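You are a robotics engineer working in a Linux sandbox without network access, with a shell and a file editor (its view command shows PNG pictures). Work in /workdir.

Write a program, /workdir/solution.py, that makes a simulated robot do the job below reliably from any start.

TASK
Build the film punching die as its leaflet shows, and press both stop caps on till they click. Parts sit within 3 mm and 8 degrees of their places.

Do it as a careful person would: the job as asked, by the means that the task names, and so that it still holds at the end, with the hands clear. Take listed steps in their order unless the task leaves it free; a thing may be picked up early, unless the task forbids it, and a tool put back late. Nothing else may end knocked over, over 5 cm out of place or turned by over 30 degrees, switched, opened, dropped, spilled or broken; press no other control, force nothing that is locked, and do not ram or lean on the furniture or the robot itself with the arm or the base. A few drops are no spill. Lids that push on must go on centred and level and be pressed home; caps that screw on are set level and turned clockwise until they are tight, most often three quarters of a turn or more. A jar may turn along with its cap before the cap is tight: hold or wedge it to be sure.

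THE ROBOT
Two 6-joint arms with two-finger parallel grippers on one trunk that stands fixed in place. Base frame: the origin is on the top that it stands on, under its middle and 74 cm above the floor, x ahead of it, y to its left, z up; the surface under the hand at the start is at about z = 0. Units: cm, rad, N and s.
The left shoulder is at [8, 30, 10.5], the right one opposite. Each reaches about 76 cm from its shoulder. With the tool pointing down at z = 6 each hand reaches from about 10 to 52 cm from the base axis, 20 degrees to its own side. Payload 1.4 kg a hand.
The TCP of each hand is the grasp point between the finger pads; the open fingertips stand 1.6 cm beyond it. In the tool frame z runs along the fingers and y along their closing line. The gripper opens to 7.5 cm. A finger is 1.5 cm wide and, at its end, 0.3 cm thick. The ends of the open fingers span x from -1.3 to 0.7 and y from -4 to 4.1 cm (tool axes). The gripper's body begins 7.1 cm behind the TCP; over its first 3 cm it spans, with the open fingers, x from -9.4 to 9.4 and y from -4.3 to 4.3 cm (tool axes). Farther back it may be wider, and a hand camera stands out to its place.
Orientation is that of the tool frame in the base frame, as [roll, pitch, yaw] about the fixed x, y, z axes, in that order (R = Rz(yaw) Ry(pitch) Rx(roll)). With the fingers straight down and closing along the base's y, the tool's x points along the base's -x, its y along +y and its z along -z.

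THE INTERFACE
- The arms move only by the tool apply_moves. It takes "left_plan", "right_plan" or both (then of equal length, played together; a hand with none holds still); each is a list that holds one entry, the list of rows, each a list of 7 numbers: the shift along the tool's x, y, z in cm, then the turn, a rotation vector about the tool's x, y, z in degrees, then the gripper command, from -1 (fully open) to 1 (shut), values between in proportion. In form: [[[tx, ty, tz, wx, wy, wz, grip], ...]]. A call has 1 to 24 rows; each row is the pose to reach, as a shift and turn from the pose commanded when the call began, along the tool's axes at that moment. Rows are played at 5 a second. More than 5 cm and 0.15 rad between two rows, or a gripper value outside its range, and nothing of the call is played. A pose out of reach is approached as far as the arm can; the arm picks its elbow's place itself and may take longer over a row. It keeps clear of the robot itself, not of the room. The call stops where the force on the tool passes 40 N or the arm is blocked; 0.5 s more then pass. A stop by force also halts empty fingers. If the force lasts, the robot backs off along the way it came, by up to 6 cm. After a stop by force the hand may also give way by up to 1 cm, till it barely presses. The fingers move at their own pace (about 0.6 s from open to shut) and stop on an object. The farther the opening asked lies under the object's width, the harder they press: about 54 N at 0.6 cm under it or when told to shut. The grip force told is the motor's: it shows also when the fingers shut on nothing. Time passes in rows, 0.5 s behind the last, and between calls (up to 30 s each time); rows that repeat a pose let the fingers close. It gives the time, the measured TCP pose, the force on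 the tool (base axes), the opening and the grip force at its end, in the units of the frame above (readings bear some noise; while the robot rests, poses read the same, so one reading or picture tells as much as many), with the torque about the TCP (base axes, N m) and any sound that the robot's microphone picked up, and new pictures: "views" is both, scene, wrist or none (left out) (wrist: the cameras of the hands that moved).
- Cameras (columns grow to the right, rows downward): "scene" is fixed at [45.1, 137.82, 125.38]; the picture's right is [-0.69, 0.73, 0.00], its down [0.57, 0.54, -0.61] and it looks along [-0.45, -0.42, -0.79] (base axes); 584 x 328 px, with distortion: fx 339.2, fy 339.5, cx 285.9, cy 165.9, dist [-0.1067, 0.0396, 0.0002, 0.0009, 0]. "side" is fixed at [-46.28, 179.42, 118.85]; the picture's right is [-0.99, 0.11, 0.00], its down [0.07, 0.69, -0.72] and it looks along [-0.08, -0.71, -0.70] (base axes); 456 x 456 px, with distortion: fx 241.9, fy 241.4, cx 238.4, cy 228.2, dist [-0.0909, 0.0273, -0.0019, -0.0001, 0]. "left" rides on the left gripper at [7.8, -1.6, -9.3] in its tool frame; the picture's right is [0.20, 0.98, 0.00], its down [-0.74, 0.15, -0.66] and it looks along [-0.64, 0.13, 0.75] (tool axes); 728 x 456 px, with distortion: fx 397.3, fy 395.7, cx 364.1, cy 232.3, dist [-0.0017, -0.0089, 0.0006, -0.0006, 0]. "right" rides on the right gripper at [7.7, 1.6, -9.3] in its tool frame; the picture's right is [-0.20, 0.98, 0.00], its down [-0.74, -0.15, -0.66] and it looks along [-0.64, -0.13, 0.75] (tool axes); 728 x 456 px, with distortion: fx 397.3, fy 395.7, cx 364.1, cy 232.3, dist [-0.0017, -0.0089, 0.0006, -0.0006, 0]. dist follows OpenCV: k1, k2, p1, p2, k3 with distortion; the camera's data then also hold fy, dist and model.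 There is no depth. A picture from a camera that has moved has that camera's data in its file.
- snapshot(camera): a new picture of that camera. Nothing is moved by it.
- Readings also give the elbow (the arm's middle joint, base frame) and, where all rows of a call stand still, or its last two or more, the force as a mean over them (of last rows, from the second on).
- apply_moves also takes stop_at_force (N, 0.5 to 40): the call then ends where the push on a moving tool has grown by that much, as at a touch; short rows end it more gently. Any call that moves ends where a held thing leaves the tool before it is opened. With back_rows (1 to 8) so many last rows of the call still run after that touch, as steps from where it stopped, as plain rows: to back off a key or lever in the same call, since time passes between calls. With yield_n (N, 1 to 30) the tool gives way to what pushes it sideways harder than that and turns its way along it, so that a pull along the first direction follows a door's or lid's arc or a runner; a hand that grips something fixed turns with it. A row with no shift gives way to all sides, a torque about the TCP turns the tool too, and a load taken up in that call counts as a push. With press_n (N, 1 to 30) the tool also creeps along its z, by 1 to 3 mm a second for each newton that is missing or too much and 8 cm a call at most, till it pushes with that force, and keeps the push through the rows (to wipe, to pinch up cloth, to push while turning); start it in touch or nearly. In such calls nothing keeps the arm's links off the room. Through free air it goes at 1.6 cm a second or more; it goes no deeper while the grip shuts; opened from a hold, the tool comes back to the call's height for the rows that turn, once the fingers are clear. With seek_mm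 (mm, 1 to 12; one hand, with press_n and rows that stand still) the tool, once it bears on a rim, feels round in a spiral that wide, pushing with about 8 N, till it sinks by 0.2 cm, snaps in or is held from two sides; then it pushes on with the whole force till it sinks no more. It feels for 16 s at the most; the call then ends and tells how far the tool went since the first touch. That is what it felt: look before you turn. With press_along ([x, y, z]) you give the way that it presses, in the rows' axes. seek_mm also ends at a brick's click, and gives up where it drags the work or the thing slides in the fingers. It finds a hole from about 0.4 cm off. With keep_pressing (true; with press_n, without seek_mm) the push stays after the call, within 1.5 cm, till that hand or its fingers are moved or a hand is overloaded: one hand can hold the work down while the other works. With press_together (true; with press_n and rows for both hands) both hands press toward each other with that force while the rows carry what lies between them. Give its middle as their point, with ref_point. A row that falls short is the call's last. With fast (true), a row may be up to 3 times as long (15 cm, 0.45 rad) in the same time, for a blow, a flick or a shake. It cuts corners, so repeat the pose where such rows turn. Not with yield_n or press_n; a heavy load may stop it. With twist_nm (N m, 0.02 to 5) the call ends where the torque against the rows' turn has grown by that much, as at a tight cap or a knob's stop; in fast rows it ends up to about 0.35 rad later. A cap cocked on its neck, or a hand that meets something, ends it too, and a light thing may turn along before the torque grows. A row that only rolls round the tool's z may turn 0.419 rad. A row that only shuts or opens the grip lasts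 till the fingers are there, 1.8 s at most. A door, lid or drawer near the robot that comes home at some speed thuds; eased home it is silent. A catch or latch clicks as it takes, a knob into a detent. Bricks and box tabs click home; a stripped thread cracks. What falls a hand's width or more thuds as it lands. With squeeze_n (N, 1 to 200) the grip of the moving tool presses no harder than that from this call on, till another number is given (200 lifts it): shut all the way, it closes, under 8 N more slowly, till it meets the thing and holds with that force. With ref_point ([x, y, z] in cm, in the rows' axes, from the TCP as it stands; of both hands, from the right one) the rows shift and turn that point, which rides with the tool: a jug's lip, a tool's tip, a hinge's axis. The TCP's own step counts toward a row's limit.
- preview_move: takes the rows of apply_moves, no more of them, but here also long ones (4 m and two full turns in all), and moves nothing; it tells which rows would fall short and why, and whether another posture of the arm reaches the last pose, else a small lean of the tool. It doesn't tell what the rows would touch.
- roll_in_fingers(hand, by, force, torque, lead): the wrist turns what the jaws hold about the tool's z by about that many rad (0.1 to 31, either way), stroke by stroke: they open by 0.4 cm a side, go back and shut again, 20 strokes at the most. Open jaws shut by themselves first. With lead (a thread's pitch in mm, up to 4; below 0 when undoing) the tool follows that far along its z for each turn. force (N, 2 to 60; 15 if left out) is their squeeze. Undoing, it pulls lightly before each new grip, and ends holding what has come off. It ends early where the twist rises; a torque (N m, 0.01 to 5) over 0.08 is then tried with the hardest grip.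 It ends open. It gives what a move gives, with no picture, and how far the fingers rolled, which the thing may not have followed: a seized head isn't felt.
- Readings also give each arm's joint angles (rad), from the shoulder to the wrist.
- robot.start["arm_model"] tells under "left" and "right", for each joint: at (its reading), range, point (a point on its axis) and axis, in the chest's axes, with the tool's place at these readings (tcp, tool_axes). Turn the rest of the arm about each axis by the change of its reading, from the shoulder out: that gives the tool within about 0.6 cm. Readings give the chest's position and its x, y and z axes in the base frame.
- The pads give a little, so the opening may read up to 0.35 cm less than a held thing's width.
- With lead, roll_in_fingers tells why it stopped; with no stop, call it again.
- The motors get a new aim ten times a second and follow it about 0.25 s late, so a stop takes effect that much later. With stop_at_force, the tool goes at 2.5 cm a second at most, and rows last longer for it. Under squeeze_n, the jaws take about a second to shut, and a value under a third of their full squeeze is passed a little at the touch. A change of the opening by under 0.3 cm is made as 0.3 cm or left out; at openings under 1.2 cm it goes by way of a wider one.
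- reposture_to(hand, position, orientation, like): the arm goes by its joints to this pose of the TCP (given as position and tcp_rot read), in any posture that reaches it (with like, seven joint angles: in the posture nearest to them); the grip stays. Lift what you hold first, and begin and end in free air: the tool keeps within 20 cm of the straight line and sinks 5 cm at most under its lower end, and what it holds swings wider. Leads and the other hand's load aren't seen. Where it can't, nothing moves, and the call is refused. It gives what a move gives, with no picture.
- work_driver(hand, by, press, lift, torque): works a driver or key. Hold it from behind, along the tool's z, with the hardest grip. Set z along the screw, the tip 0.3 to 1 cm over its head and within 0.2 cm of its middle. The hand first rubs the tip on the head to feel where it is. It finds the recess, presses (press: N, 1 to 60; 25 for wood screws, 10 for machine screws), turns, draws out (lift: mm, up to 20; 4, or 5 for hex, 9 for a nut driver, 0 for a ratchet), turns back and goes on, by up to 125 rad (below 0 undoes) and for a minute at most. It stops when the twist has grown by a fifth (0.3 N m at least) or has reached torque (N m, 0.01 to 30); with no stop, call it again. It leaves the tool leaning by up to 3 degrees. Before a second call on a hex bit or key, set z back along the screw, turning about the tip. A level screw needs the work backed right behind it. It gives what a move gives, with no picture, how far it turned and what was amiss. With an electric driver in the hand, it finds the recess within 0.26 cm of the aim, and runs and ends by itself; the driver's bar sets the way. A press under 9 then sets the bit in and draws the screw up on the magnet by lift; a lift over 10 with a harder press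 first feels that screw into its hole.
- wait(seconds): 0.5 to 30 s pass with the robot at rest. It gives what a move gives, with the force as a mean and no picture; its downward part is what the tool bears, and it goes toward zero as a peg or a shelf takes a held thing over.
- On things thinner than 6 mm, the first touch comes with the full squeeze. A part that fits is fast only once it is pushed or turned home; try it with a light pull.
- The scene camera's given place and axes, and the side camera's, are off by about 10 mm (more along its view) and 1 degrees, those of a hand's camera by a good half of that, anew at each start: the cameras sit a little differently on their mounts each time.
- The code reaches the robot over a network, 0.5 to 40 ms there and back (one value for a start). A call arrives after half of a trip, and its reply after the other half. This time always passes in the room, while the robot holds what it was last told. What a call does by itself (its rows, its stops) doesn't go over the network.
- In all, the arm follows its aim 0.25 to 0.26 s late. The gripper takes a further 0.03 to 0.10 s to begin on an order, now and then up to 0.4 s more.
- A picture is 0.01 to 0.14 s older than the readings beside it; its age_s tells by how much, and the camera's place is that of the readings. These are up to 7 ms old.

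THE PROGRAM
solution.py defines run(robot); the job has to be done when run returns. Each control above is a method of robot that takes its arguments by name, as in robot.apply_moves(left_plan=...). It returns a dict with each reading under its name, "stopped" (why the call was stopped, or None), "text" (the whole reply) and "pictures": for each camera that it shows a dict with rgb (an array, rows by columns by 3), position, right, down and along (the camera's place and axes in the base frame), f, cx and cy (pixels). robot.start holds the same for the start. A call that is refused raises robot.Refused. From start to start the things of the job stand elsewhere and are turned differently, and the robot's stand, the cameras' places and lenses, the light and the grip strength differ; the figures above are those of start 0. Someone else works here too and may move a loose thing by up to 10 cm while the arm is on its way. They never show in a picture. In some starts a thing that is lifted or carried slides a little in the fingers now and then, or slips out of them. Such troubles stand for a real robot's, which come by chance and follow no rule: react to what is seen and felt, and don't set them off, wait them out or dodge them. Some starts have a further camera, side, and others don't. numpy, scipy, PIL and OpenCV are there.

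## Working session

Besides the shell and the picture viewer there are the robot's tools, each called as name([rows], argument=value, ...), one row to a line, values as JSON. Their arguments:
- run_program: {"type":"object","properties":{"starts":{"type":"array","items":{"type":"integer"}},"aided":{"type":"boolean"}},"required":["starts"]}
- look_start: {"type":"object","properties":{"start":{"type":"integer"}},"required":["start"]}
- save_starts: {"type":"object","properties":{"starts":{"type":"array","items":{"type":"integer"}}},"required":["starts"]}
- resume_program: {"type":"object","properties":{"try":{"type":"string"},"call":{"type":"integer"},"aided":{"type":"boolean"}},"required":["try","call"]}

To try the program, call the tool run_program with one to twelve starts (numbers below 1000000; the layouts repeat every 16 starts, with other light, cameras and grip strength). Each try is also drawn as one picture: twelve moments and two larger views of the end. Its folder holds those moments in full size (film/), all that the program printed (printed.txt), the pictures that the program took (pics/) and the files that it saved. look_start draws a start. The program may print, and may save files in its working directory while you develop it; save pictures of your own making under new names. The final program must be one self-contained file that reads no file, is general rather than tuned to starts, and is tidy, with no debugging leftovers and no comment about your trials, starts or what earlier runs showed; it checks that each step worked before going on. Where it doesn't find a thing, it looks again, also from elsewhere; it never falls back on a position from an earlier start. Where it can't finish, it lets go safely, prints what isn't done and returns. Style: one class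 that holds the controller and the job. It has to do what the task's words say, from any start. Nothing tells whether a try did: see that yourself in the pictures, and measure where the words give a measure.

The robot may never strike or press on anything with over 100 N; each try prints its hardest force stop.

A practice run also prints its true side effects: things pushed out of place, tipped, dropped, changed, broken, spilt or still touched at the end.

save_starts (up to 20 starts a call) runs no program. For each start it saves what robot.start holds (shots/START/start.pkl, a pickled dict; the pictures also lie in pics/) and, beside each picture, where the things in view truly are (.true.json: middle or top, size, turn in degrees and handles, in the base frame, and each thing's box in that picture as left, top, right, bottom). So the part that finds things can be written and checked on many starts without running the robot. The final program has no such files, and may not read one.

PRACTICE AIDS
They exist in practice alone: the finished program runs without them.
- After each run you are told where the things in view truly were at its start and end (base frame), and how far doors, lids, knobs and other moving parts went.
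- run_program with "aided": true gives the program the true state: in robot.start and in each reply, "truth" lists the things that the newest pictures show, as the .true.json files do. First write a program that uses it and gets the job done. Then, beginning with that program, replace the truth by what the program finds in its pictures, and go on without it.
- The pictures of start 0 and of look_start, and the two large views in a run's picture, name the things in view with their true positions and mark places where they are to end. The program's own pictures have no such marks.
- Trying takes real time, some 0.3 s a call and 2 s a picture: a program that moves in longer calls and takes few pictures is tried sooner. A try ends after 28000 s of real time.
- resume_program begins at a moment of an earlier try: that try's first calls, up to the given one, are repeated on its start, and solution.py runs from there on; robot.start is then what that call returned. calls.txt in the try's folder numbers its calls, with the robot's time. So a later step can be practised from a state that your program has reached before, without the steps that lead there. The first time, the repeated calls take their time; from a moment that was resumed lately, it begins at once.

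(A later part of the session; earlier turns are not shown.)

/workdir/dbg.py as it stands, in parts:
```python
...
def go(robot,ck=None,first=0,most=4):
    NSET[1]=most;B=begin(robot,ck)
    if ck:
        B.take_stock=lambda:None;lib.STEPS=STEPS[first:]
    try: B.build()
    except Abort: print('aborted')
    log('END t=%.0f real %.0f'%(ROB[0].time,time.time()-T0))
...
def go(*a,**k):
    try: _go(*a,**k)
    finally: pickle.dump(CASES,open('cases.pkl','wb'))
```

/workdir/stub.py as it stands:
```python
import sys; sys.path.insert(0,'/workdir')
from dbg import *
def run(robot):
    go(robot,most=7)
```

```bash
cd /workdir; grep -n "CHECKPOINT 9" runs/033_start232/log.txt; grep -n "675\.\|674\." runs/033_start232/calls.txt | head -5; du -sh runs/* | sort -h | tail -3; du -sh runs
```

```text
417:[454] CHECKPOINT 9
453:453 674.0 s apply_moves
454:454 675.2 s apply_moves
1.1G	runs/033_start234
1.2G	runs/030_start208
1.2G	runs/033_start229
52G	runs
```

```bash
cd /workdir; rm -f runs/02[0-9]_*/calls.pkl runs/03[0-2]_*/calls.pkl; for d in runs/02[0-9]_* runs/03[0-2]_*; do rm -rf $d/pics $d/ov; done; du -sh runs; df -h . | tail -1
cat > solution.py <<'E'
import sys; sys.path.insert(0,'/workdir')
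from dbg import *
def run(robot):
    go(robot,'/workdir/runs/033_start232/ck_9.pkl',9,most=7)
E
```

```text
39G	runs
/dev/vda        252G   42G   41G  51% /
```

resume_program(try="033_start232", call=454, aided=true)

```text
start 232: the program crashed; ended at 675 s after 0 calls; force stops 0; side effects: none; picture: runs/034_start232/film.png
truly, at the start (base frame, cm): black die plate middle [32.4, 19.5, 0.5], turned 71.0 degrees; brass guide plate middle [13.5, 3.7, 0.4], turned 109.0 degrees; red top plate middle [43.7, 4.1, 0.6], turned -86.0 degrees; window punch middle [43.2, -33.8, 1.7], turned 30.0 degrees; yellow die spring middle [38.7, -20.5, 1.9], turned -87.0 degrees; yellow die spring middle [6.2, -10.1, 1.9], turned -156.0 degrees; black stop cap middle [42.5, -23.3, 0.9], turned 6.0 degrees; cracked screen middle [25.5, -39.5, 1.6], turned -87.0 degrees; red plug middle [34.0, 46.3, 0.6], turned 180.0 degrees; silver thumb nut middle [28.0, -53.4, 4.9], turned -90.0 degrees; black front bezel middle [28.0, -59.0, 3.8], turned -90.0 degrees; new screen middle [28.0, -59.0, 2.6], turned -90.0 degrees; panel back case middle [28.0, -59.0, 2.9], turned -90.0 degrees; display leaflet middle [58.9, -59.0, 13.3], turned -90.0 degrees; punching die leaflet middle [59.6, -0.5, 13.3], turned -93.0 degrees; silver thumb nut middle [28.0, -64.6, 4.9], turned -90.0 degrees
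truly, at the end (base frame, cm): black die plate middle [27.5, 0.5, 2.7], turned -90.0 degrees; brass guide plate middle [27.5, 0.5, 3.6], turned -90.0 degrees; red top plate middle [45.9, 9.6, 0.6], turned -86.0 degrees; window punch middle [26.8, -1.5, 4.2], turned 90.0 degrees; yellow die spring middle [27.4, -7.3, 4.1], turned 81.0 degrees; steel dowel middle [27.5, -4.5, 2.8], turned -29.0 degrees; black stop cap middle [42.5, -23.3, 0.9], turned 6.0 degrees; red plug middle [34.0, 46.3, 0.6], turned 180.0 degrees; cracked screen middle [25.5, -39.5, 1.6], turned -87.0 degrees; punching die leaflet middle [59.6, -0.5, 13.3], turned -93.0 degrees
Traceback (most recent call last):
  File "/workdir/lib.py", line 1758, in build
    while todo and self.install(*todo[0]):
                   ~~~~~~~~~~~~^^^^^^^^^^
  File "/workdir/dbg.py", line 73, in w
    if before: before(s,*a,**k)
               ~~~~~~^^^^^^^^^^
  File "/workdir/dbg.py", line 85, in _inst
    k=[i for i,st in enumerate(STEPS) if st[1] is seat][0];checkpoint(s,k);log('STEP',k,name,'t=%.0f real %.0f'%(ROB[0].time,time.time()-T0))
                                                           ~~~~~~~~~~^^^^^
  File "/workdir/dbg.py", line 49, in checkpoint
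    r=B.robot;B.robot=None;rep=B.reply;B.reply=None;pickle.dump((ROB[0].n,B),open(f'ck_{name}.pkl','wb'));B.robot=r;B.reply=rep;log('CHECKPOINT',name)
                                                    ~~~~~~~~~~~^^^^^^^^^^^^^^^^^^^^^^^^^^^^^^^^^^^^^^^^^^
AttributeError: Can't get local object 'go.<locals>.<lambda>'

During handling of the above exception, another exception occurred:

Traceback (most recent call last):
  File "solution.py", line 4, in run
    go(robot,'/workdir/runs/033_start232/ck_9.pkl',9,most=7)
    ~~^^^^^^^^^^^^^^^^^^^^^^^^^^^^^^^^^^^^^^^^^^^^^^^^^^^^^^
  File "/workdir/dbg.py", line 138, in go
    try: _go(*a,**k)
         ~~~^^^^^^^^
  File "/workdir/dbg.py", line 112, in go
    try: B.build()
         ~~~~~~~^^
  File "/workdir/lib.py", line 1760, in build
    except (Setback, self.robot.Refused) as trouble:
                     ^^^^^^^^^^^^^^^^^^
AttributeError: 'NoneType' object has no attribute 'Refused'
```

```bash
cd /workdir; sed -i 's/B.take_stock=lambda:None;/DieBuilder.take_stock=lambda s:None;/' dbg.py; grep -n take_stock dbg.py; cat solution.py; grep -c least_fit lib.py
```

```text
111:        DieBuilder.take_stock=lambda s:None;lib.STEPS=STEPS[first:]
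import sys; sys.path.insert(0,'/workdir')
from dbg import *
def run(robot):
    go(robot,'/workdir/runs/033_start232/ck_9.pkl',9,most=7)
5
```

resume_program(try="033_start232", call=454, aided=true)

```text
start 232: the program ran to its end; ended at 894 s after 140 calls; force stops 0; side effects: none; picture: runs/035_start232/film.png
truly, at the start (base frame, cm): black die plate middle [32.4, 19.5, 0.5], turned 71.0 degrees; brass guide plate middle [13.5, 3.7, 0.4], turned 109.0 degrees; red top plate middle [43.7, 4.1, 0.6], turned -86.0 degrees; window punch middle [43.2, -33.8, 1.7], turned 30.0 degrees; yellow die spring middle [38.7, -20.5, 1.9], turned -87.0 degrees; yellow die spring middle [6.2, -10.1, 1.9], turned -156.0 degrees; black stop cap middle [42.5, -23.3, 0.9], turned 6.0 degrees; cracked screen middle [25.5, -39.5, 1.6], turned -87.0 degrees; red plug middle [34.0, 46.3, 0.6], turned 180.0 degrees; silver thumb nut middle [28.0, -53.4, 4.9], turned -90.0 degrees; black front bezel middle [28.0, -59.0, 3.8], turned -90.0 degrees; new screen middle [28.0, -59.0, 2.6], turned -90.0 degrees; panel back case middle [28.0, -59.0, 2.9], turned -90.0 degrees; display leaflet middle [58.9, -59.0, 13.3], turned -90.0 degrees; punching die leaflet middle [59.6, -0.5, 13.3], turned -93.0 degrees; silver thumb nut middle [28.0, -64.6, 4.9], turned -90.0 degrees
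truly, at the end (base frame, cm): black die plate middle [27.5, 0.5, 2.7], turned -90.0 degrees; brass guide plate middle [27.5, 0.5, 3.6], turned -90.0 degrees; red top plate middle [27.5, 0.5, 6.6], turned -90.0 degrees; window punch middle [26.8, -1.5, 4.2], turned 90.0 degrees; black stop cap middle [27.5, 8.3, 8.2], turned -19.0 degrees; cracked screen middle [25.5, -39.5, 1.6], turned -87.0 degrees; green plug middle [17.6, 44.8, 0.6], turned 180.0 degrees; silver thumb nut middle [28.0, -53.4, 4.9], turned -90.0 degrees; black front bezel middle [28.0, -59.0, 3.8], turned -90.0 degrees; clear cover window middle [28.0, -59.0, 3.2], turned -90.0 degrees; new screen middle [28.0, -59.0, 2.6], turned -90.0 degrees; panel back case middle [28.0, -59.0, 2.9], turned -90.0 degrees; silver thumb nut middle [28.0, -64.6, 4.9], turned -90.0 degrees
Trying again: the top plate is not where it was seen.
The die is built and both caps have clicked.
```

```bash
cd /workdir; cp stub.py solution.py; python3 sm.py 035 | cut -c1-400; grep -h "HEIGHT" runs/035_start232/log.txt
```

```text
035_start232  9:Lp0.1 <461 top plate is not where it was seen>  SEARCH@463 Lp0.1t1h.02 10:L(-.18)t1h.05 11:R(-.08)t1h.04 [594] END t=894 real 218
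[513] HEIGHT top plate 0.02 TRUE [27.5, 0.5, 6.6] yaw -90.0 tilt 0
[550] HEIGHT cap 0.05 TRUE [27.5, 8.3, 8.2] yaw -19.0 tilt 0
[590] HEIGHT cap 0.04 TRUE [27.5, -7.3, 8.2] yaw 38.0 tilt 0
```

run_program(starts=[240,242,246,255,244,251,253,248,241,247,250,254], aided=true)

```text
start 240: the program ran to its end; ended at 932 s after 763 calls; force stops 0; side effects: none; picture: runs/036_start240/film.png
truly, at the start (base frame, cm): black die plate middle [34.2, 64.0, 0.5], turned 168.0 degrees; brass guide plate middle [10.4, 52.2, 0.4], turned 57.0 degrees; red top plate middle [40.8, 29.3, 0.6], turned 58.0 degrees; window punch middle [40.3, 52.3, 1.7], turned 51.0 degrees; square punch middle [18.4, 18.5, 1.7], turned 82.0 degrees; yellow die spring middle [13.7, 26.8, 1.9], turned -72.0 degrees; yellow die spring middle [18.9, 9.0, 1.9], turned 141.0 degrees; black stop cap middle [48.5, 12.4, 0.9], turned 107.0 degrees; black stop cap middle [39.5, 10.8, 0.9], turned -126.0 degrees; silver thumb nut middle [28.0, -24.6, 4.9], turned -90.0 degrees; scrap tray middle [31.5, -39.0, 1.1], turned -90.0 degrees; black front bezel middle [28.0, -19.0, 3.8], turned -90.0 degrees; new screen middle [28.0, -19.0, 2.6], turned -90.0 degrees; panel back case middle [28.0, -19.0, 2.9], turned -90.0 degrees; silver thumb nut middle [28.0, -13.4, 4.9], turned -90.0 degrees; display leaflet middle [58.9, -19.0, 13.3], turned -90.0 degrees
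truly, at the end (base frame, cm): black die plate middle [27.5, 40.5, 2.7], turned -90.0 degrees; brass guide plate middle [27.5, 40.5, 3.6], turned -90.0 degrees; red top plate middle [27.5, 40.5, 6.6], turned 90.0 degrees; window punch middle [26.8, 38.5, 4.2], turned -90.0 degrees; yellow die spring middle [27.5, 32.6, 4.1], turned -9.0 degrees; black stop cap middle [27.5, 32.7, 8.2], turned 110.0 degrees; black stop cap middle [27.5, 48.3, 8.2], turned -35.0 degrees; silver thumb nut middle [28.0, -24.6, 4.9], turned -90.0 degrees; black front bezel middle [28.0, -19.0, 3.8], turned -90.0 degrees; new screen middle [28.0, -19.0, 2.6], turned -90.0 degrees; panel back case middle [28.0, -19.0, 2.9], turned -90.0 degrees; silver thumb nut middle [28.0, -13.4, 4.9], turned -90.0 degrees; scrap tray middle [31.5, -39.0, 1.1], turned -90.0 degrees; display leaflet middle [58.9, -19.0, 13.3], turned -90.0 degrees; cracked screen middle [25.5, 0.5, 1.6], turned -87.0 degrees; punching die leaflet middle [61.6, 36.2, 13.3], turned -88.0 degrees
Trying again: the cap is not where it was seen.
The die is built and both caps have clicked.

start 242: the program ran to its end; ended at 785 s after 593 calls; force stops 0; side effects: none; picture: runs/036_start242/film.png
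truly, at the start (base frame, cm): black die plate middle [36.4, 55.6, 0.5], turned 81.0 degrees; brass guide plate middle [15.8, 46.7, 0.4], turned 17.0 degrees; red top plate middle [38.5, 33.1, 0.6], turned -88.0 degrees; window punch middle [38.3, 19.4, 1.7], turned -102.0 degrees; square punch middle [14.9, 28.3, 1.7], turned -124.0 degrees; yellow die spring middle [43.6, 2.2, 1.9], turned -87.0 degrees; yellow die spring middle [48.3, 23.4, 1.9], turned -82.0 degrees; black stop cap middle [16.6, 10.4, 0.9], turned 55.0 degrees; black stop cap middle [42.9, 20.6, 0.9], turned -64.0 degrees; black front bezel middle [28.0, -29.0, 3.8], turned -90.0 degrees; silver thumb nut middle [28.0, -34.6, 4.9], turned -90.0 degrees; new screen middle [28.0, -29.0, 2.6], turned -90.0 degrees; display leaflet middle [58.9, -29.0, 13.3], turned -90.0 degrees; punching die leaflet middle [62.2, 37.5, 13.3], turned -90.0 degrees; scrap tray middle [31.5, -49.0, 1.1], turned -90.0 degrees; cracked screen middle [25.5, -9.5, 1.6], turned -87.0 degrees
truly, at the end (base frame, cm): black die plate middle [27.5, 30.5, 2.7], turned -90.0 degrees; brass guide plate middle [27.5, 30.5, 3.6], turned -90.0 degrees; red top plate middle [27.5, 30.5, 6.6], turned -90.0 degrees; window punch middle [26.8, 28.5, 4.2], turned 90.0 degrees; square punch middle [27.3, 31.7, 4.2], turned 90.0 degrees; yellow die spring middle [27.4, 22.8, 4.1], turned 138.0 degrees; yellow die spring middle [27.5, 38.3, 4.1], turned 70.0 degrees; black stop cap middle [27.5, 22.7, 8.2], turned 132.0 degrees; black stop cap middle [27.5, 38.3, 8.2], turned -107.0 degrees; silver thumb nut middle [28.0, -34.6, 4.9], turned -90.0 degrees; black front bezel middle [28.0, -29.0, 3.8], turned -90.0 degrees; new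 screen middle [28.0, -29.0, 2.6], turned -90.0 degrees; cracked screen middle [25.5, -9.5, 1.6], turned -87.0 degrees; scrap tray middle [31.5, -49.0, 1.1], turned -90.0 degrees; display leaflet middle [58.9, -29.0, 13.3], turned -90.0 degrees; punching die leaflet middle [62.2, 37.5, 13.3], turned -90.0 degrees
The die is built and both caps have clicked.

start 246: the program ran to its end; ended at 1075 s after 764 calls; force stops 0; side effects: none; picture: runs/036_start246/film.png
truly, at the start (base frame, cm): black die plate middle [38.8, 36.4, 0.5], turned 89.0 degrees; brass guide plate middle [21.8, 41.4, 0.4], turned 65.0 degrees; red top plate middle [41.8, 12.4, 0.6], turned -75.0 degrees; window punch middle [10.3, 1.1, 1.7], turned 43.0 degrees; square punch middle [52.6, -1.3, 1.7], turned -123.0 degrees; yellow die spring middle [33.7, 9.8, 1.9], turned 46.0 degrees; yellow die spring middle [5.9, 13.2, 1.9], turned 15.0 degrees; black stop cap middle [38.0, 25.1, 0.9], turned 64.0 degrees; black stop cap middle [47.1, -7.3, 0.9], turned -12.0 degrees; silver thumb nut middle [28.0, -33.4, 4.9], turned -90.0 degrees; black front bezel middle [28.0, -39.0, 3.8], turned -90.0 degrees; clear cover window middle [28.0, -39.0, 3.2], turned -90.0 degrees; new screen middle [28.0, -39.0, 2.6], turned -90.0 degrees; panel back case middle [28.0, -39.0, 2.9], turned -90.0 degrees; cracked screen middle [25.5, -19.5, 1.6], turned -87.0 degrees; punching die leaflet middle [60.1, 24.2, 13.3], turned -96.0 degrees
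truly, at the end (base frame, cm): black die plate middle [27.5, 20.5, 2.7], turned -90.0 degrees; brass guide plate middle [27.5, 20.5, 3.6], turned -90.0 degrees; red top plate middle [27.5, 20.5, 6.6], turned -90.0 degrees; yellow die spring middle [27.4, 12.7, 4.1], turned -20.0 degrees; black stop cap middle [27.5, 12.7, 8.2], turned -73.0 degrees; silver thumb nut middle [28.0, -33.4, 4.9], turned -90.0 degrees; black front bezel middle [28.0, -39.0, 3.8], turned -90.0 degrees; clear cover window middle [28.0, -39.0, 3.2], turned -90.0 degrees; new screen middle [28.0, -39.0, 2.6], turned -90.0 degrees; silver thumb nut middle [28.0, -44.6, 4.9], turned -90.0 degrees; panel back case middle [28.0, -39.0, 2.9], turned -90.0 degrees; cracked screen middle [25.5, -19.5, 1.6], turned -87.0 degrees; display leaflet middle [58.9, -39.0, 13.3], turned -90.0 degrees; punching die leaflet middle [60.1, 24.2, 13.3], turned -96.0 degrees; scrap tray middle [31.5, -59.0, 1.1], turned -90.0 degrees
Trying again: the cap slipped out of the fingers.
The die is built and both caps have clicked.

start 255: the program ran to its end; ended at 860 s after 636 calls; force stops 0; side effects: none; picture: runs/036_start255/film.png
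truly, at the start (base frame, cm): black die plate middle [8.8, 14.6, 0.5], turned -2.0 degrees; brass guide plate middle [28.1, 31.2, 0.4], turned -45.0 degrees; red top plate middle [39.0, 11.5, 0.6], turned -89.0 degrees; window punch middle [44.8, -9.9, 1.7], turned 39.0 degrees; square punch middle [39.6, -10.6, 1.7], turned 173.0 degrees; yellow die spring middle [45.0, 12.1, 1.9], turned 90.0 degrees; yellow die spring middle [13.9, 6.0, 1.9], turned 44.0 degrees; cracked screen middle [25.5, -29.5, 1.6], turned -87.0 degrees; silver thumb nut middle [28.0, -43.4, 4.9], turned -90.0 degrees; black front bezel middle [28.0, -49.0, 3.8], turned -90.0 degrees; clear cover window middle [28.0, -49.0, 3.2], turned -90.0 degrees; new screen middle [28.0, -49.0, 2.6], turned -90.0 degrees; panel back case middle [28.0, -49.0, 2.9], turned -90.0 degrees; display leaflet middle [58.9, -49.0, 13.3], turned -90.0 degrees; silver thumb nut middle [28.0, -54.6, 4.9], turned -90.0 degrees; punching die leaflet middle [59.0, 5.3, 13.3], turned -89.0 degrees
truly, at the end (base frame, cm): black die plate middle [27.5, 10.5, 2.7], turned -90.0 degrees; brass guide plate middle [27.5, 10.5, 3.6], turned -90.0 degrees; red top plate middle [27.5, 10.5, 6.6], turned -90.0 degrees; black stop cap middle [27.5, 18.3, 8.2], turned -159.0 degrees; cracked screen middle [25.5, -29.5, 1.6], turned -87.0 degrees; silver thumb nut middle [28.0, -43.4, 4.9], turned -90.0 degrees; black front bezel middle [28.0, -49.0, 3.8], turned -90.0 degrees; clear cover window middle [28.0, -49.0, 3.2], turned -90.0 degrees; new screen middle [28.0, -49.0, 2.6], turned -90.0 degrees; panel back case middle [28.0, -49.0, 2.9], turned -90.0 degrees; silver thumb nut middle [28.0, -54.6, 4.9], turned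 -90.0 degrees; display leaflet middle [58.9, -49.0, 13.3], turned -90.0 degrees; punching die leaflet middle [59.0, 5.3, 13.3], turned -89.0 degrees
Trying again: the hand does not get to its place.
The die is built and both caps have clicked.

start 244: the program ran to its end; ended at 1124 s after 776 calls; force stops 0; side effects: none; picture: runs/036_start244/film.png
truly, at the start (base frame, cm): black die plate middle [37.5, 20.1, 0.5], turned -155.0 degrees; brass guide plate middle [10.2, 5.5, 0.4], turned 75.0 degrees; red top plate middle [38.0, -0.1, 0.6], turned -87.0 degrees; window punch middle [44.0, -20.5, 1.7], turned 136.0 degrees; yellow die spring middle [45.6, 12.1, 1.9], turned 103.0 degrees; black stop cap middle [39.8, -14.5, 0.9], turned -137.0 degrees; cracked screen middle [25.5, -39.5, 1.6], turned -87.0 degrees; red plug middle [34.0, 46.3, 0.6], turned 180.0 degrees; punching die leaflet middle [58.3, 6.6, 13.3], turned -90.0 degrees; black front bezel middle [28.0, -59.0, 3.8], turned -90.0 degrees; new screen middle [28.0, -59.0, 2.6], turned -90.0 degrees; panel back case middle [28.0, -59.0, 2.9], turned -90.0 degrees; display leaflet middle [58.9, -59.0, 13.3], turned -90.0 degrees; wiring chart middle [63.9, 65.2, 13.3], turned -90.0 degrees
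truly, at the end (base frame, cm): black die plate middle [27.5, 0.5, 2.7], turned -90.0 degrees; brass guide plate middle [27.5, 0.5, 3.6], turned -90.0 degrees; red top plate middle [27.5, 0.5, 6.6], turned -90.0 degrees; black stop cap middle [27.5, 8.3, 8.2], turned 119.0 degrees; black stop cap middle [27.5, -7.3, 8.2], turned -144.0 degrees; cracked screen middle [25.5, -39.5, 1.6], turned -87.0 degrees; silver thumb nut middle [28.0, -53.4, 4.9], turned -90.0 degrees; black front bezel middle [28.0, -59.0, 3.8], turned -90.0 degrees; clear cover window middle [28.0, -59.0, 3.2], turned -90.0 degrees; new screen middle [28.0, -59.0, 2.6], turned -90.0 degrees; panel back case middle [28.0, -59.0, 2.9], turned -90.0 degrees; silver thumb nut middle [28.0, -64.6, 4.9], turned -90.0 degrees; punching die leaflet middle [58.3, 6.6, 13.3], turned -90.0 degrees
Trying again: the die plate slipped out of the fingers.
Trying again: the square punch slipped out of the fingers.
Trying again: the top plate slipped out of the fingers.
The die is built and both caps have clicked.

start 251: the program ran to its end; ended at 531 s after 313 calls; force stops 0; side effects: none; picture: runs/036_start251/film.png
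truly, at the start (base frame, cm): black die plate middle [41.7, 30.2, 0.5], turned -116.0 degrees; brass guide plate middle [13.8, 7.7, 0.4], turned -4.0 degrees; red top plate middle [29.2, 39.7, 0.6], turned 93.0 degrees; window punch middle [33.1, 25.2, 1.7], turned -44.0 degrees; yellow die spring middle [15.8, 18.4, 1.9], turned 55.0 degrees; yellow die spring middle [18.8, -2.4, 1.9], turned -11.0 degrees; black stop cap middle [45.2, 15.0, 0.9], turned 93.0 degrees; cracked screen middle [25.5, -29.5, 1.6], turned -87.0 degrees; silver thumb nut middle [28.0, -43.4, 4.9], turned -90.0 degrees; black front bezel middle [28.0, -49.0, 3.8], turned -90.0 degrees; new screen middle [28.0, -49.0, 2.6], turned -90.0 degrees; panel back case middle [28.0, -49.0, 2.9], turned -90.0 degrees; display leaflet middle [58.9, -49.0, 13.3], turned -90.0 degrees; punching die leaflet middle [61.1, 10.7, 13.3], turned -88.0 degrees; silver thumb nut middle [28.0, -54.6, 4.9], turned -90.0 degrees; scrap tray middle [31.5, -69.0, 1.1], turned -90.0 degrees
truly, at the end (base frame, cm): black die plate middle [27.5, 10.5, 2.7], turned -90.0 degrees; brass guide plate middle [21.1, 9.7, 1.6], turned -90.0 degrees; red top plate middle [29.2, 39.7, 0.6], turned 93.0 degrees; window punch middle [33.1, 25.2, 1.7], turned -44.0 degrees; yellow die spring middle [15.8, 18.4, 1.9], turned 55.0 degrees; yellow die spring middle [18.8, -2.4, 1.9], turned -11.0 degrees; black stop cap middle [45.2, 15.0, 0.9], turned 93.0 degrees; cracked screen middle [25.5, -29.5, 1.6], turned -87.0 degrees; silver thumb nut middle [28.0, -43.4, 4.9], turned -90.0 degrees; black front bezel middle [28.0, -49.0, 3.8], turned -90.0 degrees; clear cover window middle [28.0, -49.0, 3.2], turned -90.0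 degrees; new screen middle [28.0, -49.0, 2.6], turned -90.0 degrees; panel back case middle [28.0, -49.0, 2.9], turned -90.0 degrees; silver thumb nut middle [28.0, -54.6, 4.9], turned -90.0 degrees; yellow plug middle [21.7, 53.5, 0.6], turned 180.0 degrees; blue plug middle [29.9, 54.3, 0.6], turned -180.0 degrees
Trying again: the guide plate slipped out of the fingers.
Trying again: no grasp reaches the guide plate.
Trying again: no grasp reaches the guide plate.
The guide plate is nowhere to be seen.
Not done: guide plate, pilot punch, square punch, window punch, spring, spring, top plate, cap, cap

start 253: the program ran to its end; ended at 1478 s after 899 calls; force stops 0; side effects: none; picture: runs/036_start253/film.png
truly, at the start (base frame, cm): black die plate middle [40.8, 20.7, 0.5], turned 128.0 degrees; brass guide plate middle [20.4, 31.9, 0.4], turned 172.0 degrees; red top plate middle [41.4, -11.6, 0.6], turned 97.0 degrees; window punch middle [32.9, -21.1, 1.7], turned 61.0 degrees; yellow die spring middle [44.9, 2.4, 1.9], turned 91.0 degrees; yellow die spring middle [36.6, 6.3, 1.9], turned -160.0 degrees; cracked screen middle [25.5, -29.5, 1.6], turned -87.0 degrees; silver thumb nut middle [28.0, -43.4, 4.9], turned -90.0 degrees; black front bezel middle [28.0, -49.0, 3.8], turned -90.0 degrees; new screen middle [28.0, -49.0, 2.6], turned -90.0 degrees; panel back case middle [28.0, -49.0, 2.9], turned -90.0 degrees; display leaflet middle [58.9, -49.0, 13.3], turned -90.0 degrees; punching die leaflet middle [58.8, 9.5, 13.3], turned -87.0 degrees; silver thumb nut middle [28.0, -54.6, 4.9], turned -90.0 degrees; scrap tray middle [31.5, -69.0, 1.1], turned -90.0 degrees
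truly, at the end (base frame, cm): black die plate middle [27.4, 10.5, 2.7], turned -90.0 degrees; brass guide plate middle [27.4, 10.5, 3.6], turned -90.0 degrees; red top plate middle [27.5, 10.5, 6.6], turned 90.0 degrees; black stop cap middle [27.5, 18.3, 8.2], turned -99.0 degrees; cracked screen middle [25.5, -29.5, 1.6], turned -87.0 degrees; silver thumb nut middle [28.0, -43.4, 4.9], turned -90.0 degrees; black front bezel middle [28.0, -49.0, 3.8], turned -90.0 degrees; new screen middle [28.0, -49.0, 2.6], turned -90.0 degrees; panel back case middle [28.0, -49.0, 2.9], turned -90.0 degrees; silver thumb nut middle [28.0, -54.6, 4.9], turned -90.0 degrees; blue plug middle [29.9, 54.3, 0.6], turned -180.0 degrees; red plug middle [34.0, 56.3, 0.6], turned 180.0 degrees; display leaflet middle [58.9, -49.0, 13.3], turned -90.0 degrees; punching die leaflet middle [58.8, 9.5, 13.3], turned -87.0 degrees
Trying again: the guide plate slipped out of the fingers.
Trying again: no grasp reaches the guide plate.
Trying again: no grasp reaches the guide plate.
Trying again: no grasp reaches the guide plate.
Trying again: no grasp reaches the guide plate.
Trying again: no grasp reaches the guide plate.
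Trying again: no grasp reaches the guide plate.
Trying again: no grasp reaches the guide plate.
Trying again: no grasp reaches the guide plate.
Trying again: the spring is not where it was seen.
Trying again: the spring slipped out of the fingers.
The die is built and both caps have clicked.

start 248: the program ran to its end; ended at 1012 s after 688 calls; force stops 0; side effects: none; picture: runs/036_start248/film.png
truly, at the start (base frame, cm): black die plate middle [32.4, 19.5, 0.5], turned 71.0 degrees; brass guide plate middle [13.5, 3.7, 0.4], turned 109.0 degrees; red top plate middle [43.7, 4.1, 0.6], turned -86.0 degrees; window punch middle [43.2, -33.8, 1.7], turned 30.0 degrees; yellow die spring middle [38.7, -20.5, 1.9], turned -87.0 degrees; yellow die spring middle [6.2, -10.1, 1.9], turned -156.0 degrees; black stop cap middle [42.5, -23.3, 0.9], turned 6.0 degrees; cracked screen middle [25.5, -39.5, 1.6], turned -87.0 degrees; red plug middle [34.0, 46.3, 0.6], turned 180.0 degrees; blue plug middle [29.9, 44.3, 0.6], turned -180.0 degrees; yellow plug middle [21.7, 43.5, 0.6], turned 180.0 degrees; silver thumb nut middle [28.0, -53.4, 4.9], turned -90.0 degrees; black front bezel middle [28.0, -59.0, 3.8], turned -90.0 degrees; new screen middle [28.0, -59.0, 2.6], turned -90.0 degrees; panel back case middle [28.0, -59.0, 2.9], turned -90.0 degrees; display leaflet middle [58.9, -59.0, 13.3], turned -90.0 degrees
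truly, at the end (base frame, cm): black die plate middle [27.4, 0.5, 2.7], turned -90.0 degrees; brass guide plate middle [27.5, 0.5, 3.6], turned -90.0 degrees; red top plate middle [27.5, 0.5, 6.6], turned -90.0 degrees; window punch middle [26.8, -1.5, 4.2], turned 90.0 degrees; black stop cap middle [27.5, 8.3, 8.2], turned -20.0 degrees; cracked screen middle [25.5, -39.5, 1.6], turned -87.0 degrees; blue plug middle [29.9, 44.3, 0.6], turned -180.0 degrees; yellow plug middle [21.7, 43.5, 0.6], turned 180.0 degrees; green plug middle [17.6, 44.8, 0.6], turned 180.0 degrees; silver thumb nut middle [28.0, -53.4, 4.9], turned -90.0 degrees; black front bezel middle [28.0, -59.0, 3.8], turned -90.0 degrees; clear cover window middle [28.0, -59.0, 3.2], turned -90.0 degrees; new screen middle [28.0, -59.0, 2.6], turned -90.0 degrees; panel back case middle [28.0, -59.0, 2.9], turned -90.0 degrees; silver thumb nut middle [28.0, -64.6, 4.9], turned -90.0 degrees
Trying again: the guide plate slipped out of the fingers.
The die is built and both caps have clicked.

start 241: the program ran to its end; ended at 768 s after 531 calls; force stops 0; side effects: none; picture: runs/036_start241/film.png
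truly, at the start (base frame, cm): black die plate middle [35.2, 36.0, 0.5], turned 3.0 degrees; brass guide plate middle [12.7, 6.4, 0.4], turned -174.0 degrees; red top plate middle [41.1, 12.6, 0.6], turned 70.0 degrees; window punch middle [25.7, 27.8, 1.7], turned 27.0 degrees; yellow die spring middle [36.4, -3.6, 1.9], turned 118.0 degrees; cracked screen middle [25.5, -29.5, 1.6], turned -87.0 degrees; silver thumb nut middle [28.0, -43.4, 4.9], turned -90.0 degrees; black front bezel middle [28.0, -49.0, 3.8], turned -90.0 degrees; new screen middle [28.0, -49.0, 2.6], turned -90.0 degrees; panel back case middle [28.0, -49.0, 2.9], turned -90.0 degrees; display leaflet middle [58.9, -49.0, 13.3], turned -90.0 degrees; silver thumb nut middle [28.0, -54.6, 4.9], turned -90.0 degrees; blue plug middle [29.9, 54.3, 0.6], turned -180.0 degrees; yellow plug middle [21.7, 53.5, 0.6], turned 180.0 degrees; punching die leaflet middle [60.2, 3.4, 13.3], turned -83.0 degrees; scrap tray middle [31.5, -69.0, 1.1], turned -90.0 degrees
truly, at the end (base frame, cm): black die plate middle [27.5, 10.5, 2.7], turned -90.0 degrees; brass guide plate middle [27.5, 10.5, 3.6], turned -90.0 degrees; red top plate middle [27.5, 10.5, 6.6], turned -90.0 degrees; window punch middle [26.8, 8.6, 4.2], turned -90.0 degrees; black stop cap middle [27.5, 18.3, 8.2], turned 21.0 degrees; cracked screen middle [25.5, -29.5, 1.6], turned -87.0 degrees; silver thumb nut middle [28.0, -43.4, 4.9], turned -90.0 degrees; black front bezel middle [28.0, -49.0, 3.8], turned -90.0 degrees; clear cover window middle [28.0, -49.0, 3.2], turned -90.0 degrees; new screen middle [28.0, -49.0, 2.6], turned -90.0 degrees; panel back case middle [28.0, -49.0, 2.9], turned -90.0 degrees; silver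 thumb nut middle [28.0, -54.6, 4.9], turned -90.0 degrees; yellow plug middle [21.7, 53.5, 0.6], turned 180.0 degrees; blue plug middle [29.9, 54.3, 0.6], turned -180.0 degrees; red plug middle [34.0, 56.3, 0.6], turned 180.0 degrees; display leaflet middle [58.9, -49.0, 13.3], turned -90.0 degrees
The die is built and both caps have clicked.

start 247: the program ran to its end; ended at 877 s after 635 calls; force stops 0; side effects: none; picture: runs/036_start247/film.png
truly, at the start (base frame, cm): black die plate middle [32.2, 23.4, 0.5], turned 108.0 degrees; brass guide plate middle [17.6, 21.3, 0.4], turned 164.0 degrees; red top plate middle [42.7, 3.4, 0.6], turned -80.0 degrees; window punch middle [40.2, -17.8, 1.7], turned -163.0 degrees; pilot punch middle [47.0, -12.9, 1.7], turned 24.0 degrees; yellow die spring middle [14.1, -1.9, 1.9], turned 38.0 degrees; yellow die spring middle [20.6, -11.8, 1.9], turned 4.0 degrees; black stop cap middle [51.0, -22.3, 0.9], turned 17.0 degrees; cracked screen middle [25.5, -39.5, 1.6], turned -87.0 degrees; red plug middle [34.0, 46.3, 0.6], turned 180.0 degrees; blue plug middle [29.9, 44.3, 0.6], turned -180.0 degrees; black plug middle [25.8, 45.5, 0.6], turned 180.0 degrees; silver thumb nut middle [28.0, -53.4, 4.9], turned -90.0 degrees; punching die leaflet middle [61.3, 9.6, 13.3], turned -88.0 degrees; black front bezel middle [28.0, -59.0, 3.8], turned -90.0 degrees; new screen middle [28.0, -59.0, 2.6], turned -90.0 degrees
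truly, at the end (base frame, cm): black die plate middle [27.5, 0.5, 2.7], turned -90.0 degrees; brass guide plate middle [27.5, 0.5, 3.6], turned -90.0 degrees; red top plate middle [27.5, 0.5, 6.6], turned -90.0 degrees; window punch middle [26.8, -1.4, 4.2], turned -90.0 degrees; yellow die spring middle [27.5, 8.4, 4.1], turned -52.0 degrees; yellow die spring middle [27.5, -7.4, 4.1], turned -67.0 degrees; black stop cap middle [27.5, -7.3, 8.2], turned 47.0 degrees; cracked screen middle [25.5, -39.5, 1.6], turned -87.0 degrees; blue plug middle [29.9, 44.3, 0.6], turned -180.0 degrees; black plug middle [25.8, 45.5, 0.6], turned 180.0 degrees; red plug middle [34.0, 46.3, 0.6], turned 180.0 degrees; silver thumb nut middle [28.0, -53.4, 4.9], turned -90.0 degrees; black front bezel middle [28.0, -59.0, 3.8], turned -90.0 degrees; clear cover window middle [28.0, -59.0, 3.2], turned -90.0 degrees; new screen middle [28.0, -59.0, 2.6], turned -90.0 degrees; panel back case middle [28.0, -59.0, 2.9], turned -90.0 degrees
The die is built and both caps have clicked.

start 250: the program ran to its end; ended at 906 s after 646 calls; force stops 0; side effects: none; picture: runs/036_start250/film.png
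truly, at the start (base frame, cm): black die plate middle [36.0, 55.6, 0.5], turned -132.0 degrees; brass guide plate middle [9.2, 49.2, 0.4], turned 42.0 degrees; red top plate middle [40.2, 36.7, 0.6], turned 110.0 degrees; window punch middle [17.6, 16.2, 1.7], turned 128.0 degrees; square punch middle [51.1, 7.0, 1.7], turned -64.0 degrees; yellow die spring middle [41.1, 18.5, 1.9], turned 98.0 degrees; yellow die spring middle [9.3, 10.6, 1.9], turned -35.0 degrees; black stop cap middle [38.1, 23.7, 0.9], turned -128.0 degrees; black stop cap middle [51.0, 1.6, 0.9], turned -89.0 degrees; black front bezel middle [28.0, -29.0, 3.8], turned -90.0 degrees; new screen middle [28.0, -29.0, 2.6], turned -90.0 degrees; display leaflet middle [58.9, -29.0, 13.3], turned -90.0 degrees; punching die leaflet middle [61.0, 32.5, 13.3], turned -92.0 degrees; scrap tray middle [31.5, -49.0, 1.1], turned -90.0 degrees; cracked screen middle [25.5, -9.5, 1.6], turned -87.0 degrees
truly, at the end (base frame, cm): black die plate middle [27.5, 30.5, 2.7], turned -90.0 degrees; brass guide plate middle [27.5, 30.5, 3.6], turned -90.0 degrees; red top plate middle [27.5, 30.5, 6.6], turned 90.0 degrees; black stop cap middle [27.5, 22.7, 8.2], turned 166.0 degrees; silver thumb nut middle [28.0, -34.6, 4.9], turned -90.0 degrees; black front bezel middle [28.0, -29.0, 3.8], turned -90.0 degrees; new screen middle [28.0, -29.0, 2.6], turned -90.0 degrees; scrap tray middle [31.5, -49.0, 1.1], turned -90.0 degrees; cracked screen middle [25.5, -9.5, 1.6], turned -87.0 degrees; display leaflet middle [58.9, -29.0, 13.3], turned -90.0 degrees; punching die leaflet middle [61.0, 32.5, 13.3], turned -92.0 degrees
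Trying again: the guide plate is not where it was seen.
The die is built and both caps have clicked.

start 254: the program ran to its end; ended at 923 s after 630 calls; force stops 0; side effects: none; picture: runs/036_start254/film.png
truly, at the start (base frame, cm): black die plate middle [40.1, 15.8, 0.5], turned 85.0 degrees; brass guide plate middle [12.3, 11.3, 0.4], turned 82.0 degrees; red top plate middle [23.7, 23.4, 0.6], turned 83.0 degrees; window punch middle [43.3, -8.5, 1.7], turned -115.0 degrees; square punch middle [16.9, -20.0, 1.7], turned -31.0 degrees; yellow die spring middle [13.1, 0.9, 1.9], turned -25.0 degrees; yellow die spring middle [19.5, -11.2, 1.9], turned 160.0 degrees; black stop cap middle [44.0, -17.2, 0.9], turned 133.0 degrees; black stop cap middle [12.4, -19.1, 0.9], turned -152.0 degrees; cracked screen middle [25.5, -39.5, 1.6], turned -87.0 degrees; red plug middle [34.0, 46.3, 0.6], turned 180.0 degrees; yellow plug middle [21.7, 43.5, 0.6], turned 180.0 degrees; silver thumb nut middle [28.0, -53.4, 4.9], turned -90.0 degrees; black front bezel middle [28.0, -59.0, 3.8], turned -90.0 degrees; clear cover window middle [28.0, -59.0, 3.2], turned -90.0 degrees; new screen middle [28.0, -59.0, 2.6], turned -90.0 degrees
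truly, at the end (base frame, cm): black die plate middle [27.4, 0.4, 2.7], turned -90.0 degrees; brass guide plate middle [27.5, 0.5, 3.6], turned -90.0 degrees; red top plate middle [27.5, 0.5, 6.6], turned 90.0 degrees; window punch middle [26.8, -1.5, 4.2], turned -90.0 degrees; yellow die spring middle [27.5, 8.4, 4.1], turned -131.0 degrees; yellow die spring middle [27.5, -7.4, 4.1], turned 101.0 degrees; black stop cap middle [27.5, 8.3, 8.2], turned 161.0 degrees; black stop cap middle [27.5, -7.3, 8.2], turned 133.0 degrees; cracked screen middle [25.5, -39.5, 1.6], turned -87.0 degrees; yellow plug middle [21.7, 43.5, 0.6], turned 180.0 degrees; silver thumb nut middle [28.0, -53.4, 4.9], turned -90.0 degrees; black front bezel middle [28.0, -59.0, 3.8], turned -90.0 degrees; clear cover window middle [28.0, -59.0, 3.2], turned -90.0 degrees; new screen middle [28.0, -59.0, 2.6], turned -90.0 degrees; panel back case middle [28.0, -59.0, 2.9], turned -90.0 degrees; silver thumb nut middle [28.0, -64.6, 4.9], turned -90.0 degrees
The die is built and both caps have clicked.
```

```bash
cd /workdir; python3 sm.py 036; W=170 ./lg 036_start251 | awk '/STEP 3/{f=1} f'; W=170 ./lg 036_start253 | awk '/STEP 3/{f=1} /STEP 4/{f=0} f' | grep -v offset
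```

```text
036_start240  0:Lt1h-.04 1:Lt1h-.0 2:Lt2h.03 3:Lt1h.04 4:L(-.14)t1h.04 5:L(.03)t2h.0 6:L(.00)t1h-.03 7:Lp-0.3(.12)t1h.03 8:L(.09)t1h.08 9:Lt6h.31 10:L(-.01)t1h.04 11:L <697 cap is not where it was seen>  SEARCH@699 L(-.11)t1h.04 [763] END t=932 real 1233
036_start241  0:Lt1h.01 1:Rt1h-.33 2:Lt1h.01 3:Lp0.1t1h-.0 4:L(.24)t1h.03 5:L(.20)t1h-.0 6:L(.11)t1h.03 7:L(.05)t1h.03 8:Rp-0.1(-.10)t1h.09 9:Lt1h.01 10:L(-.03)t1h-.06 11:R(.02)t1h-.04 [531] END t=768 real 980
036_start242  0:Lt1h-.01 1:Lt1h-.06 2:Lt1h.03 3:Lt1h.06 4:Lp-0.1(.46)t1h.05 5:Lp-0.5t2h-.5 TAMP@328 h-.05h-.06 6:L(.10)t2h-.17 7:L(.08)t1h.02 8:L(.14)t1h.11 9:Lt1h-.09 10:L(.05)t1h.1 11:L(.31)t1h.19 [593] END t=785 real 1053
036_start244  0:Rt1h.06 1:Rt1h-.01 2:Ls {130 heard: thud}  {130 stopped in row 19 (left hand): the held thing left the tool}  <130 die plate slipped out of the fingers>  SEARCH@131 Lt1h.01 3:Lsp0.3Lt2h.02 4:R(-.11)t1h.05 5:L(.20) {373 heard: thud}  {373 stopped in row 12 (left hand): the held thing left the tool}  <373 square punch slipped out of the fingers>  SEARCH@374 Lsp-0.6(.44)L(-.19)t1h.01 6:R(-.20)t1h-.12 7:L(-.14)t1h.02 8:R(-.11)t1h-.03 9:L {628 stopped in row 8 (left hand): the held thing left the tool}  <628 top plate slipped out of the fingers>  SEARCH@630 Lp0.1t1h-.01 10:Rp-0.1(-.23)t1h.15 11:R(.16)t1h.07 [776] END t=1124 real 1356
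036_start246  0:Lt1h-.04 1:Lt1h-.03 2:Lt1h.02 3:Lt1h.05 4:L(.23)t1h.06 5:Lsp0.5(.13)L(.18)t1h-.04 6:L(.40)t2h-.09 7:L(.01)t1h-.03 8:L(.29)t1h.06 9:Lt6h-.02 10:L(-.10)t1h.06 11:Rs(-.26)L(.30) {635 heard: thud}  {635 stopped in row 6 (left hand): the held thing left the tool}  <635 cap slipped out of the fingers>  SEARCH@636 Ls(.30)Lsp-0.6(.09)L(-.13)t1h.0 [764] END t=1075 real 1350
036_start247  0:Rt1h.07 1:Rt1h-.04 2:Lt1h.0 3:LsLt1h.02 4:R(-.46)t1h.04 5:Rp0.3(-.63)t1h-.01 6:R(-.17)t3h.03 7:L(.25)t1h-.03 8:R(.27)t1h-.0 9:Lp0.1t2h.0 10:R(.10)t1h.07 11:R(-.40)t1h.04 [635] END t=877 real 1190
036_start248  0:Rt1h.07 1:Rt1h-.06 2:Lt1h-.01 3:LsL {194 stopped in row 2 (left hand): the held thing left the tool}  <194 guide plate slipped out of the fingers>  SEARCH@196 Lt1h.01 4:Rp-0.3(.11)t1h.02 5:L(-.28)t1h-.0 6:R(.04)t7h-.16 7:L(.36)t1h.09 8:R(-.05)t1h.12 9:Lp0.1t1h-.0 10:L(-.15)t1h.01 11:R(-.06)t1h.1 [688] END t=1012 real 1321
036_start250  0:Lt1h-.06 1:Lt1h-.06 2:Lt1h.02 3:L <162 guide plate is not where it was seen>  SEARCH@164 Lt2h.02 4:L(.05)t1h.02 5:Lp0.3(-.05)t1h-.02 6:L(.14)t7h-.1 7:L(.09)t1h-.06 8:L(.29)t1h.09 9:Lt1h-.04 10:L(-.01)t1h.05 11:Lp-0.3(.23)t1h.22 [646] END t=906 real 1192
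036_start251  0:Lt1h-.06 1:Rt2h-.19 2:Lt2h-.01 3:L {188 stopped in row 23 (left hand): the held thing left the tool}  <188 guide plate slipped out of the fingers>  SEARCH@190  SEARCH@200  SEARCH@227 ?? SEARCH@256  SEARCH@284  [313] END t=530 real 637
036_start253  0:Lt1h-.06 1:Rt1h-.03 2:LsLt1h.01 3:Lp-0.3 {190 stopped in row 24 (left hand): the held thing left the tool}  <190 guide plate slipped out of the fingers>  SEARCH@192 ?? SEARCH@201 ?? SEARCH@228 ?? SEARCH@257 ?? SEARCH@285 Lp-0.3t1h.04 4:L(.34)t1h.02 5:L(.24)t1h.01 6:Rs(-.10)L(.40)t1h-.0 7:L <520 spring is not where it was seen> L(.13)t1h.0 8: SEARCH@569 Ls(-.02)Lsp-0.6(.09) {643 heard: thud}  {643 stopped in row 6 (left hand): the held thing left the tool}  <643 spring slipped out of the fingers>  SEARCH@644 Ls(-.03)Lsp-0.6(-.01)L(-.03)t1h.07 9:Rp0.3t1h.22 10:L(.15)t1h.0 11:R(.01)t1h.09 [899] END t=1478 real 1690
036_start254  0:Rt1h.05 1:Rt1h-.05 2:Lt1h.01 3:LsLt1h.01 4:L(.00)t1h.05 5:Rs(-.01)L(.43)t1h-.03 6:Rp0.1(-.25)t1h-.14 7:L(.18)t1h-.01 8:R(.12)t1h-.05 9:Lt1h.44 10:R(-.23)t2h.13 11:R(.06)t1h.13 [630] END t=923 real 1173
036_start255  0:Lt1h-.03 1:Rt2h-.1 2:L {127 left hand out of reach, approached as far as the arm can: row 1 (row 1}  {129 left hand out of reach, approached as far as the arm can: row 1 (row 1}  {130 left hand out of reach, approached as far as the arm can: row 1 (row 1}  {131 left hand out of reach, approached as far as the arm can: row 1 (row 1}  {132 left hand out of reach, approached as far as the arm can: row 1 (row 1}  {133 left hand out of reach, approached as far as the arm can: row 1 (row 1}  <133 hand does not get to its place> Lp-0.1t1h-.01 3:Lt2h-.01 4:L(.10)t1h.04 5:Rs(-.09)L(.20)t1h.08 6:R(-.12)t1h-.03 7:L(.16)t1h.15 8:L(.00)t1h.17 9:Lt1h-.02 10:Lp-0.1(.07)t1h.0 11:R(-.23)t1h-.02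 [636] END t=860 real 1147
[172] STEP 3 guide plate t=254 real 377
[174] PLAN guide plate [12.46  7.73] left cost 2.7 pitch 0.00 grasp 0 0 
[187] PICKED width 5.59 hold (-0.09 0.00 -0.05|0.0 -0.2 0.0)
[188]    >> stopped in row 23 (left hand): the held thing left the tool
[188] SETBACK the guide plate slipped out of the fingers
[190] SEARCH guide plate 0
[200] THINGS [('spring', 'loose', [14.6, 18.6])]
[200] SEARCH guide plate 1
[227] THINGS [('spring', 'loose', [14.6, 18.6])]
[227] SEARCH guide plate 2
[256] THINGS [('guide plate', 'loose', [20.0, 9.9])]
[256] PLAN none
[256] PLAN none
[256] SEARCH guide plate 3
[284] THINGS []
[284] SEARCH guide plate 4
[311] THINGS []
[313] END t=530 real 637
[176] STEP 3 guide plate t=285 real 428
[178] PLAN guide plate [20.23 32.11] left cost 5.7 pitch -0.35 grasp 36 36 
[189] PICKED width 5.58 hold (0.00 -0.00 0.01|-0.0 0.1 0.0)
[190]    >> stopped in row 24 (left hand): the held thing left the tool
[190] SETBACK the guide plate slipped out of the fingers
[192] SEARCH guide plate 0
[201] THINGS [('guide plate', 'loose', [35.7, 11.7])]
[201] PLAN none
[201] PLAN none
[201] SEARCH guide plate 1
[228] THINGS [('guide plate', 'loose', [35.7, 11.7])]
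[228] PLAN none
[228] PLAN none
[228] SEARCH guide plate 2
[257] THINGS [('guide plate', 'loose', [35.8, 11.5])]
[257] PLAN none
[257] PLAN none
[257] SEARCH guide plate 3
[285] THINGS [('guide plate', 'loose', [35.8, 11.5])]
[285] PLAN none
[285] PLAN none
[285] SEARCH guide plate 4
[312] THINGS [('guide plate', 'loose', [35.9, 11.7])]
[314] PLAN guide plate [35.94 11.73] left cost 12.5 pitch -0.35 grasp 38 38 
[328] PICKED width 5.58 hold (0.03 -0.00 -0.10|-0.0 -0.1 -0.0)
[339]   press 10 dz -1.54 F [0.6 0.1 1. ]
[340] ENTERED
[341]   press 12 dz 0.02 F [-0.8 -0.2 -0.3]
[345] HEIGHT guide plate 0.04 TRUE [27.4, 10.5, 3.6] yaw -90.0 tilt 0
```

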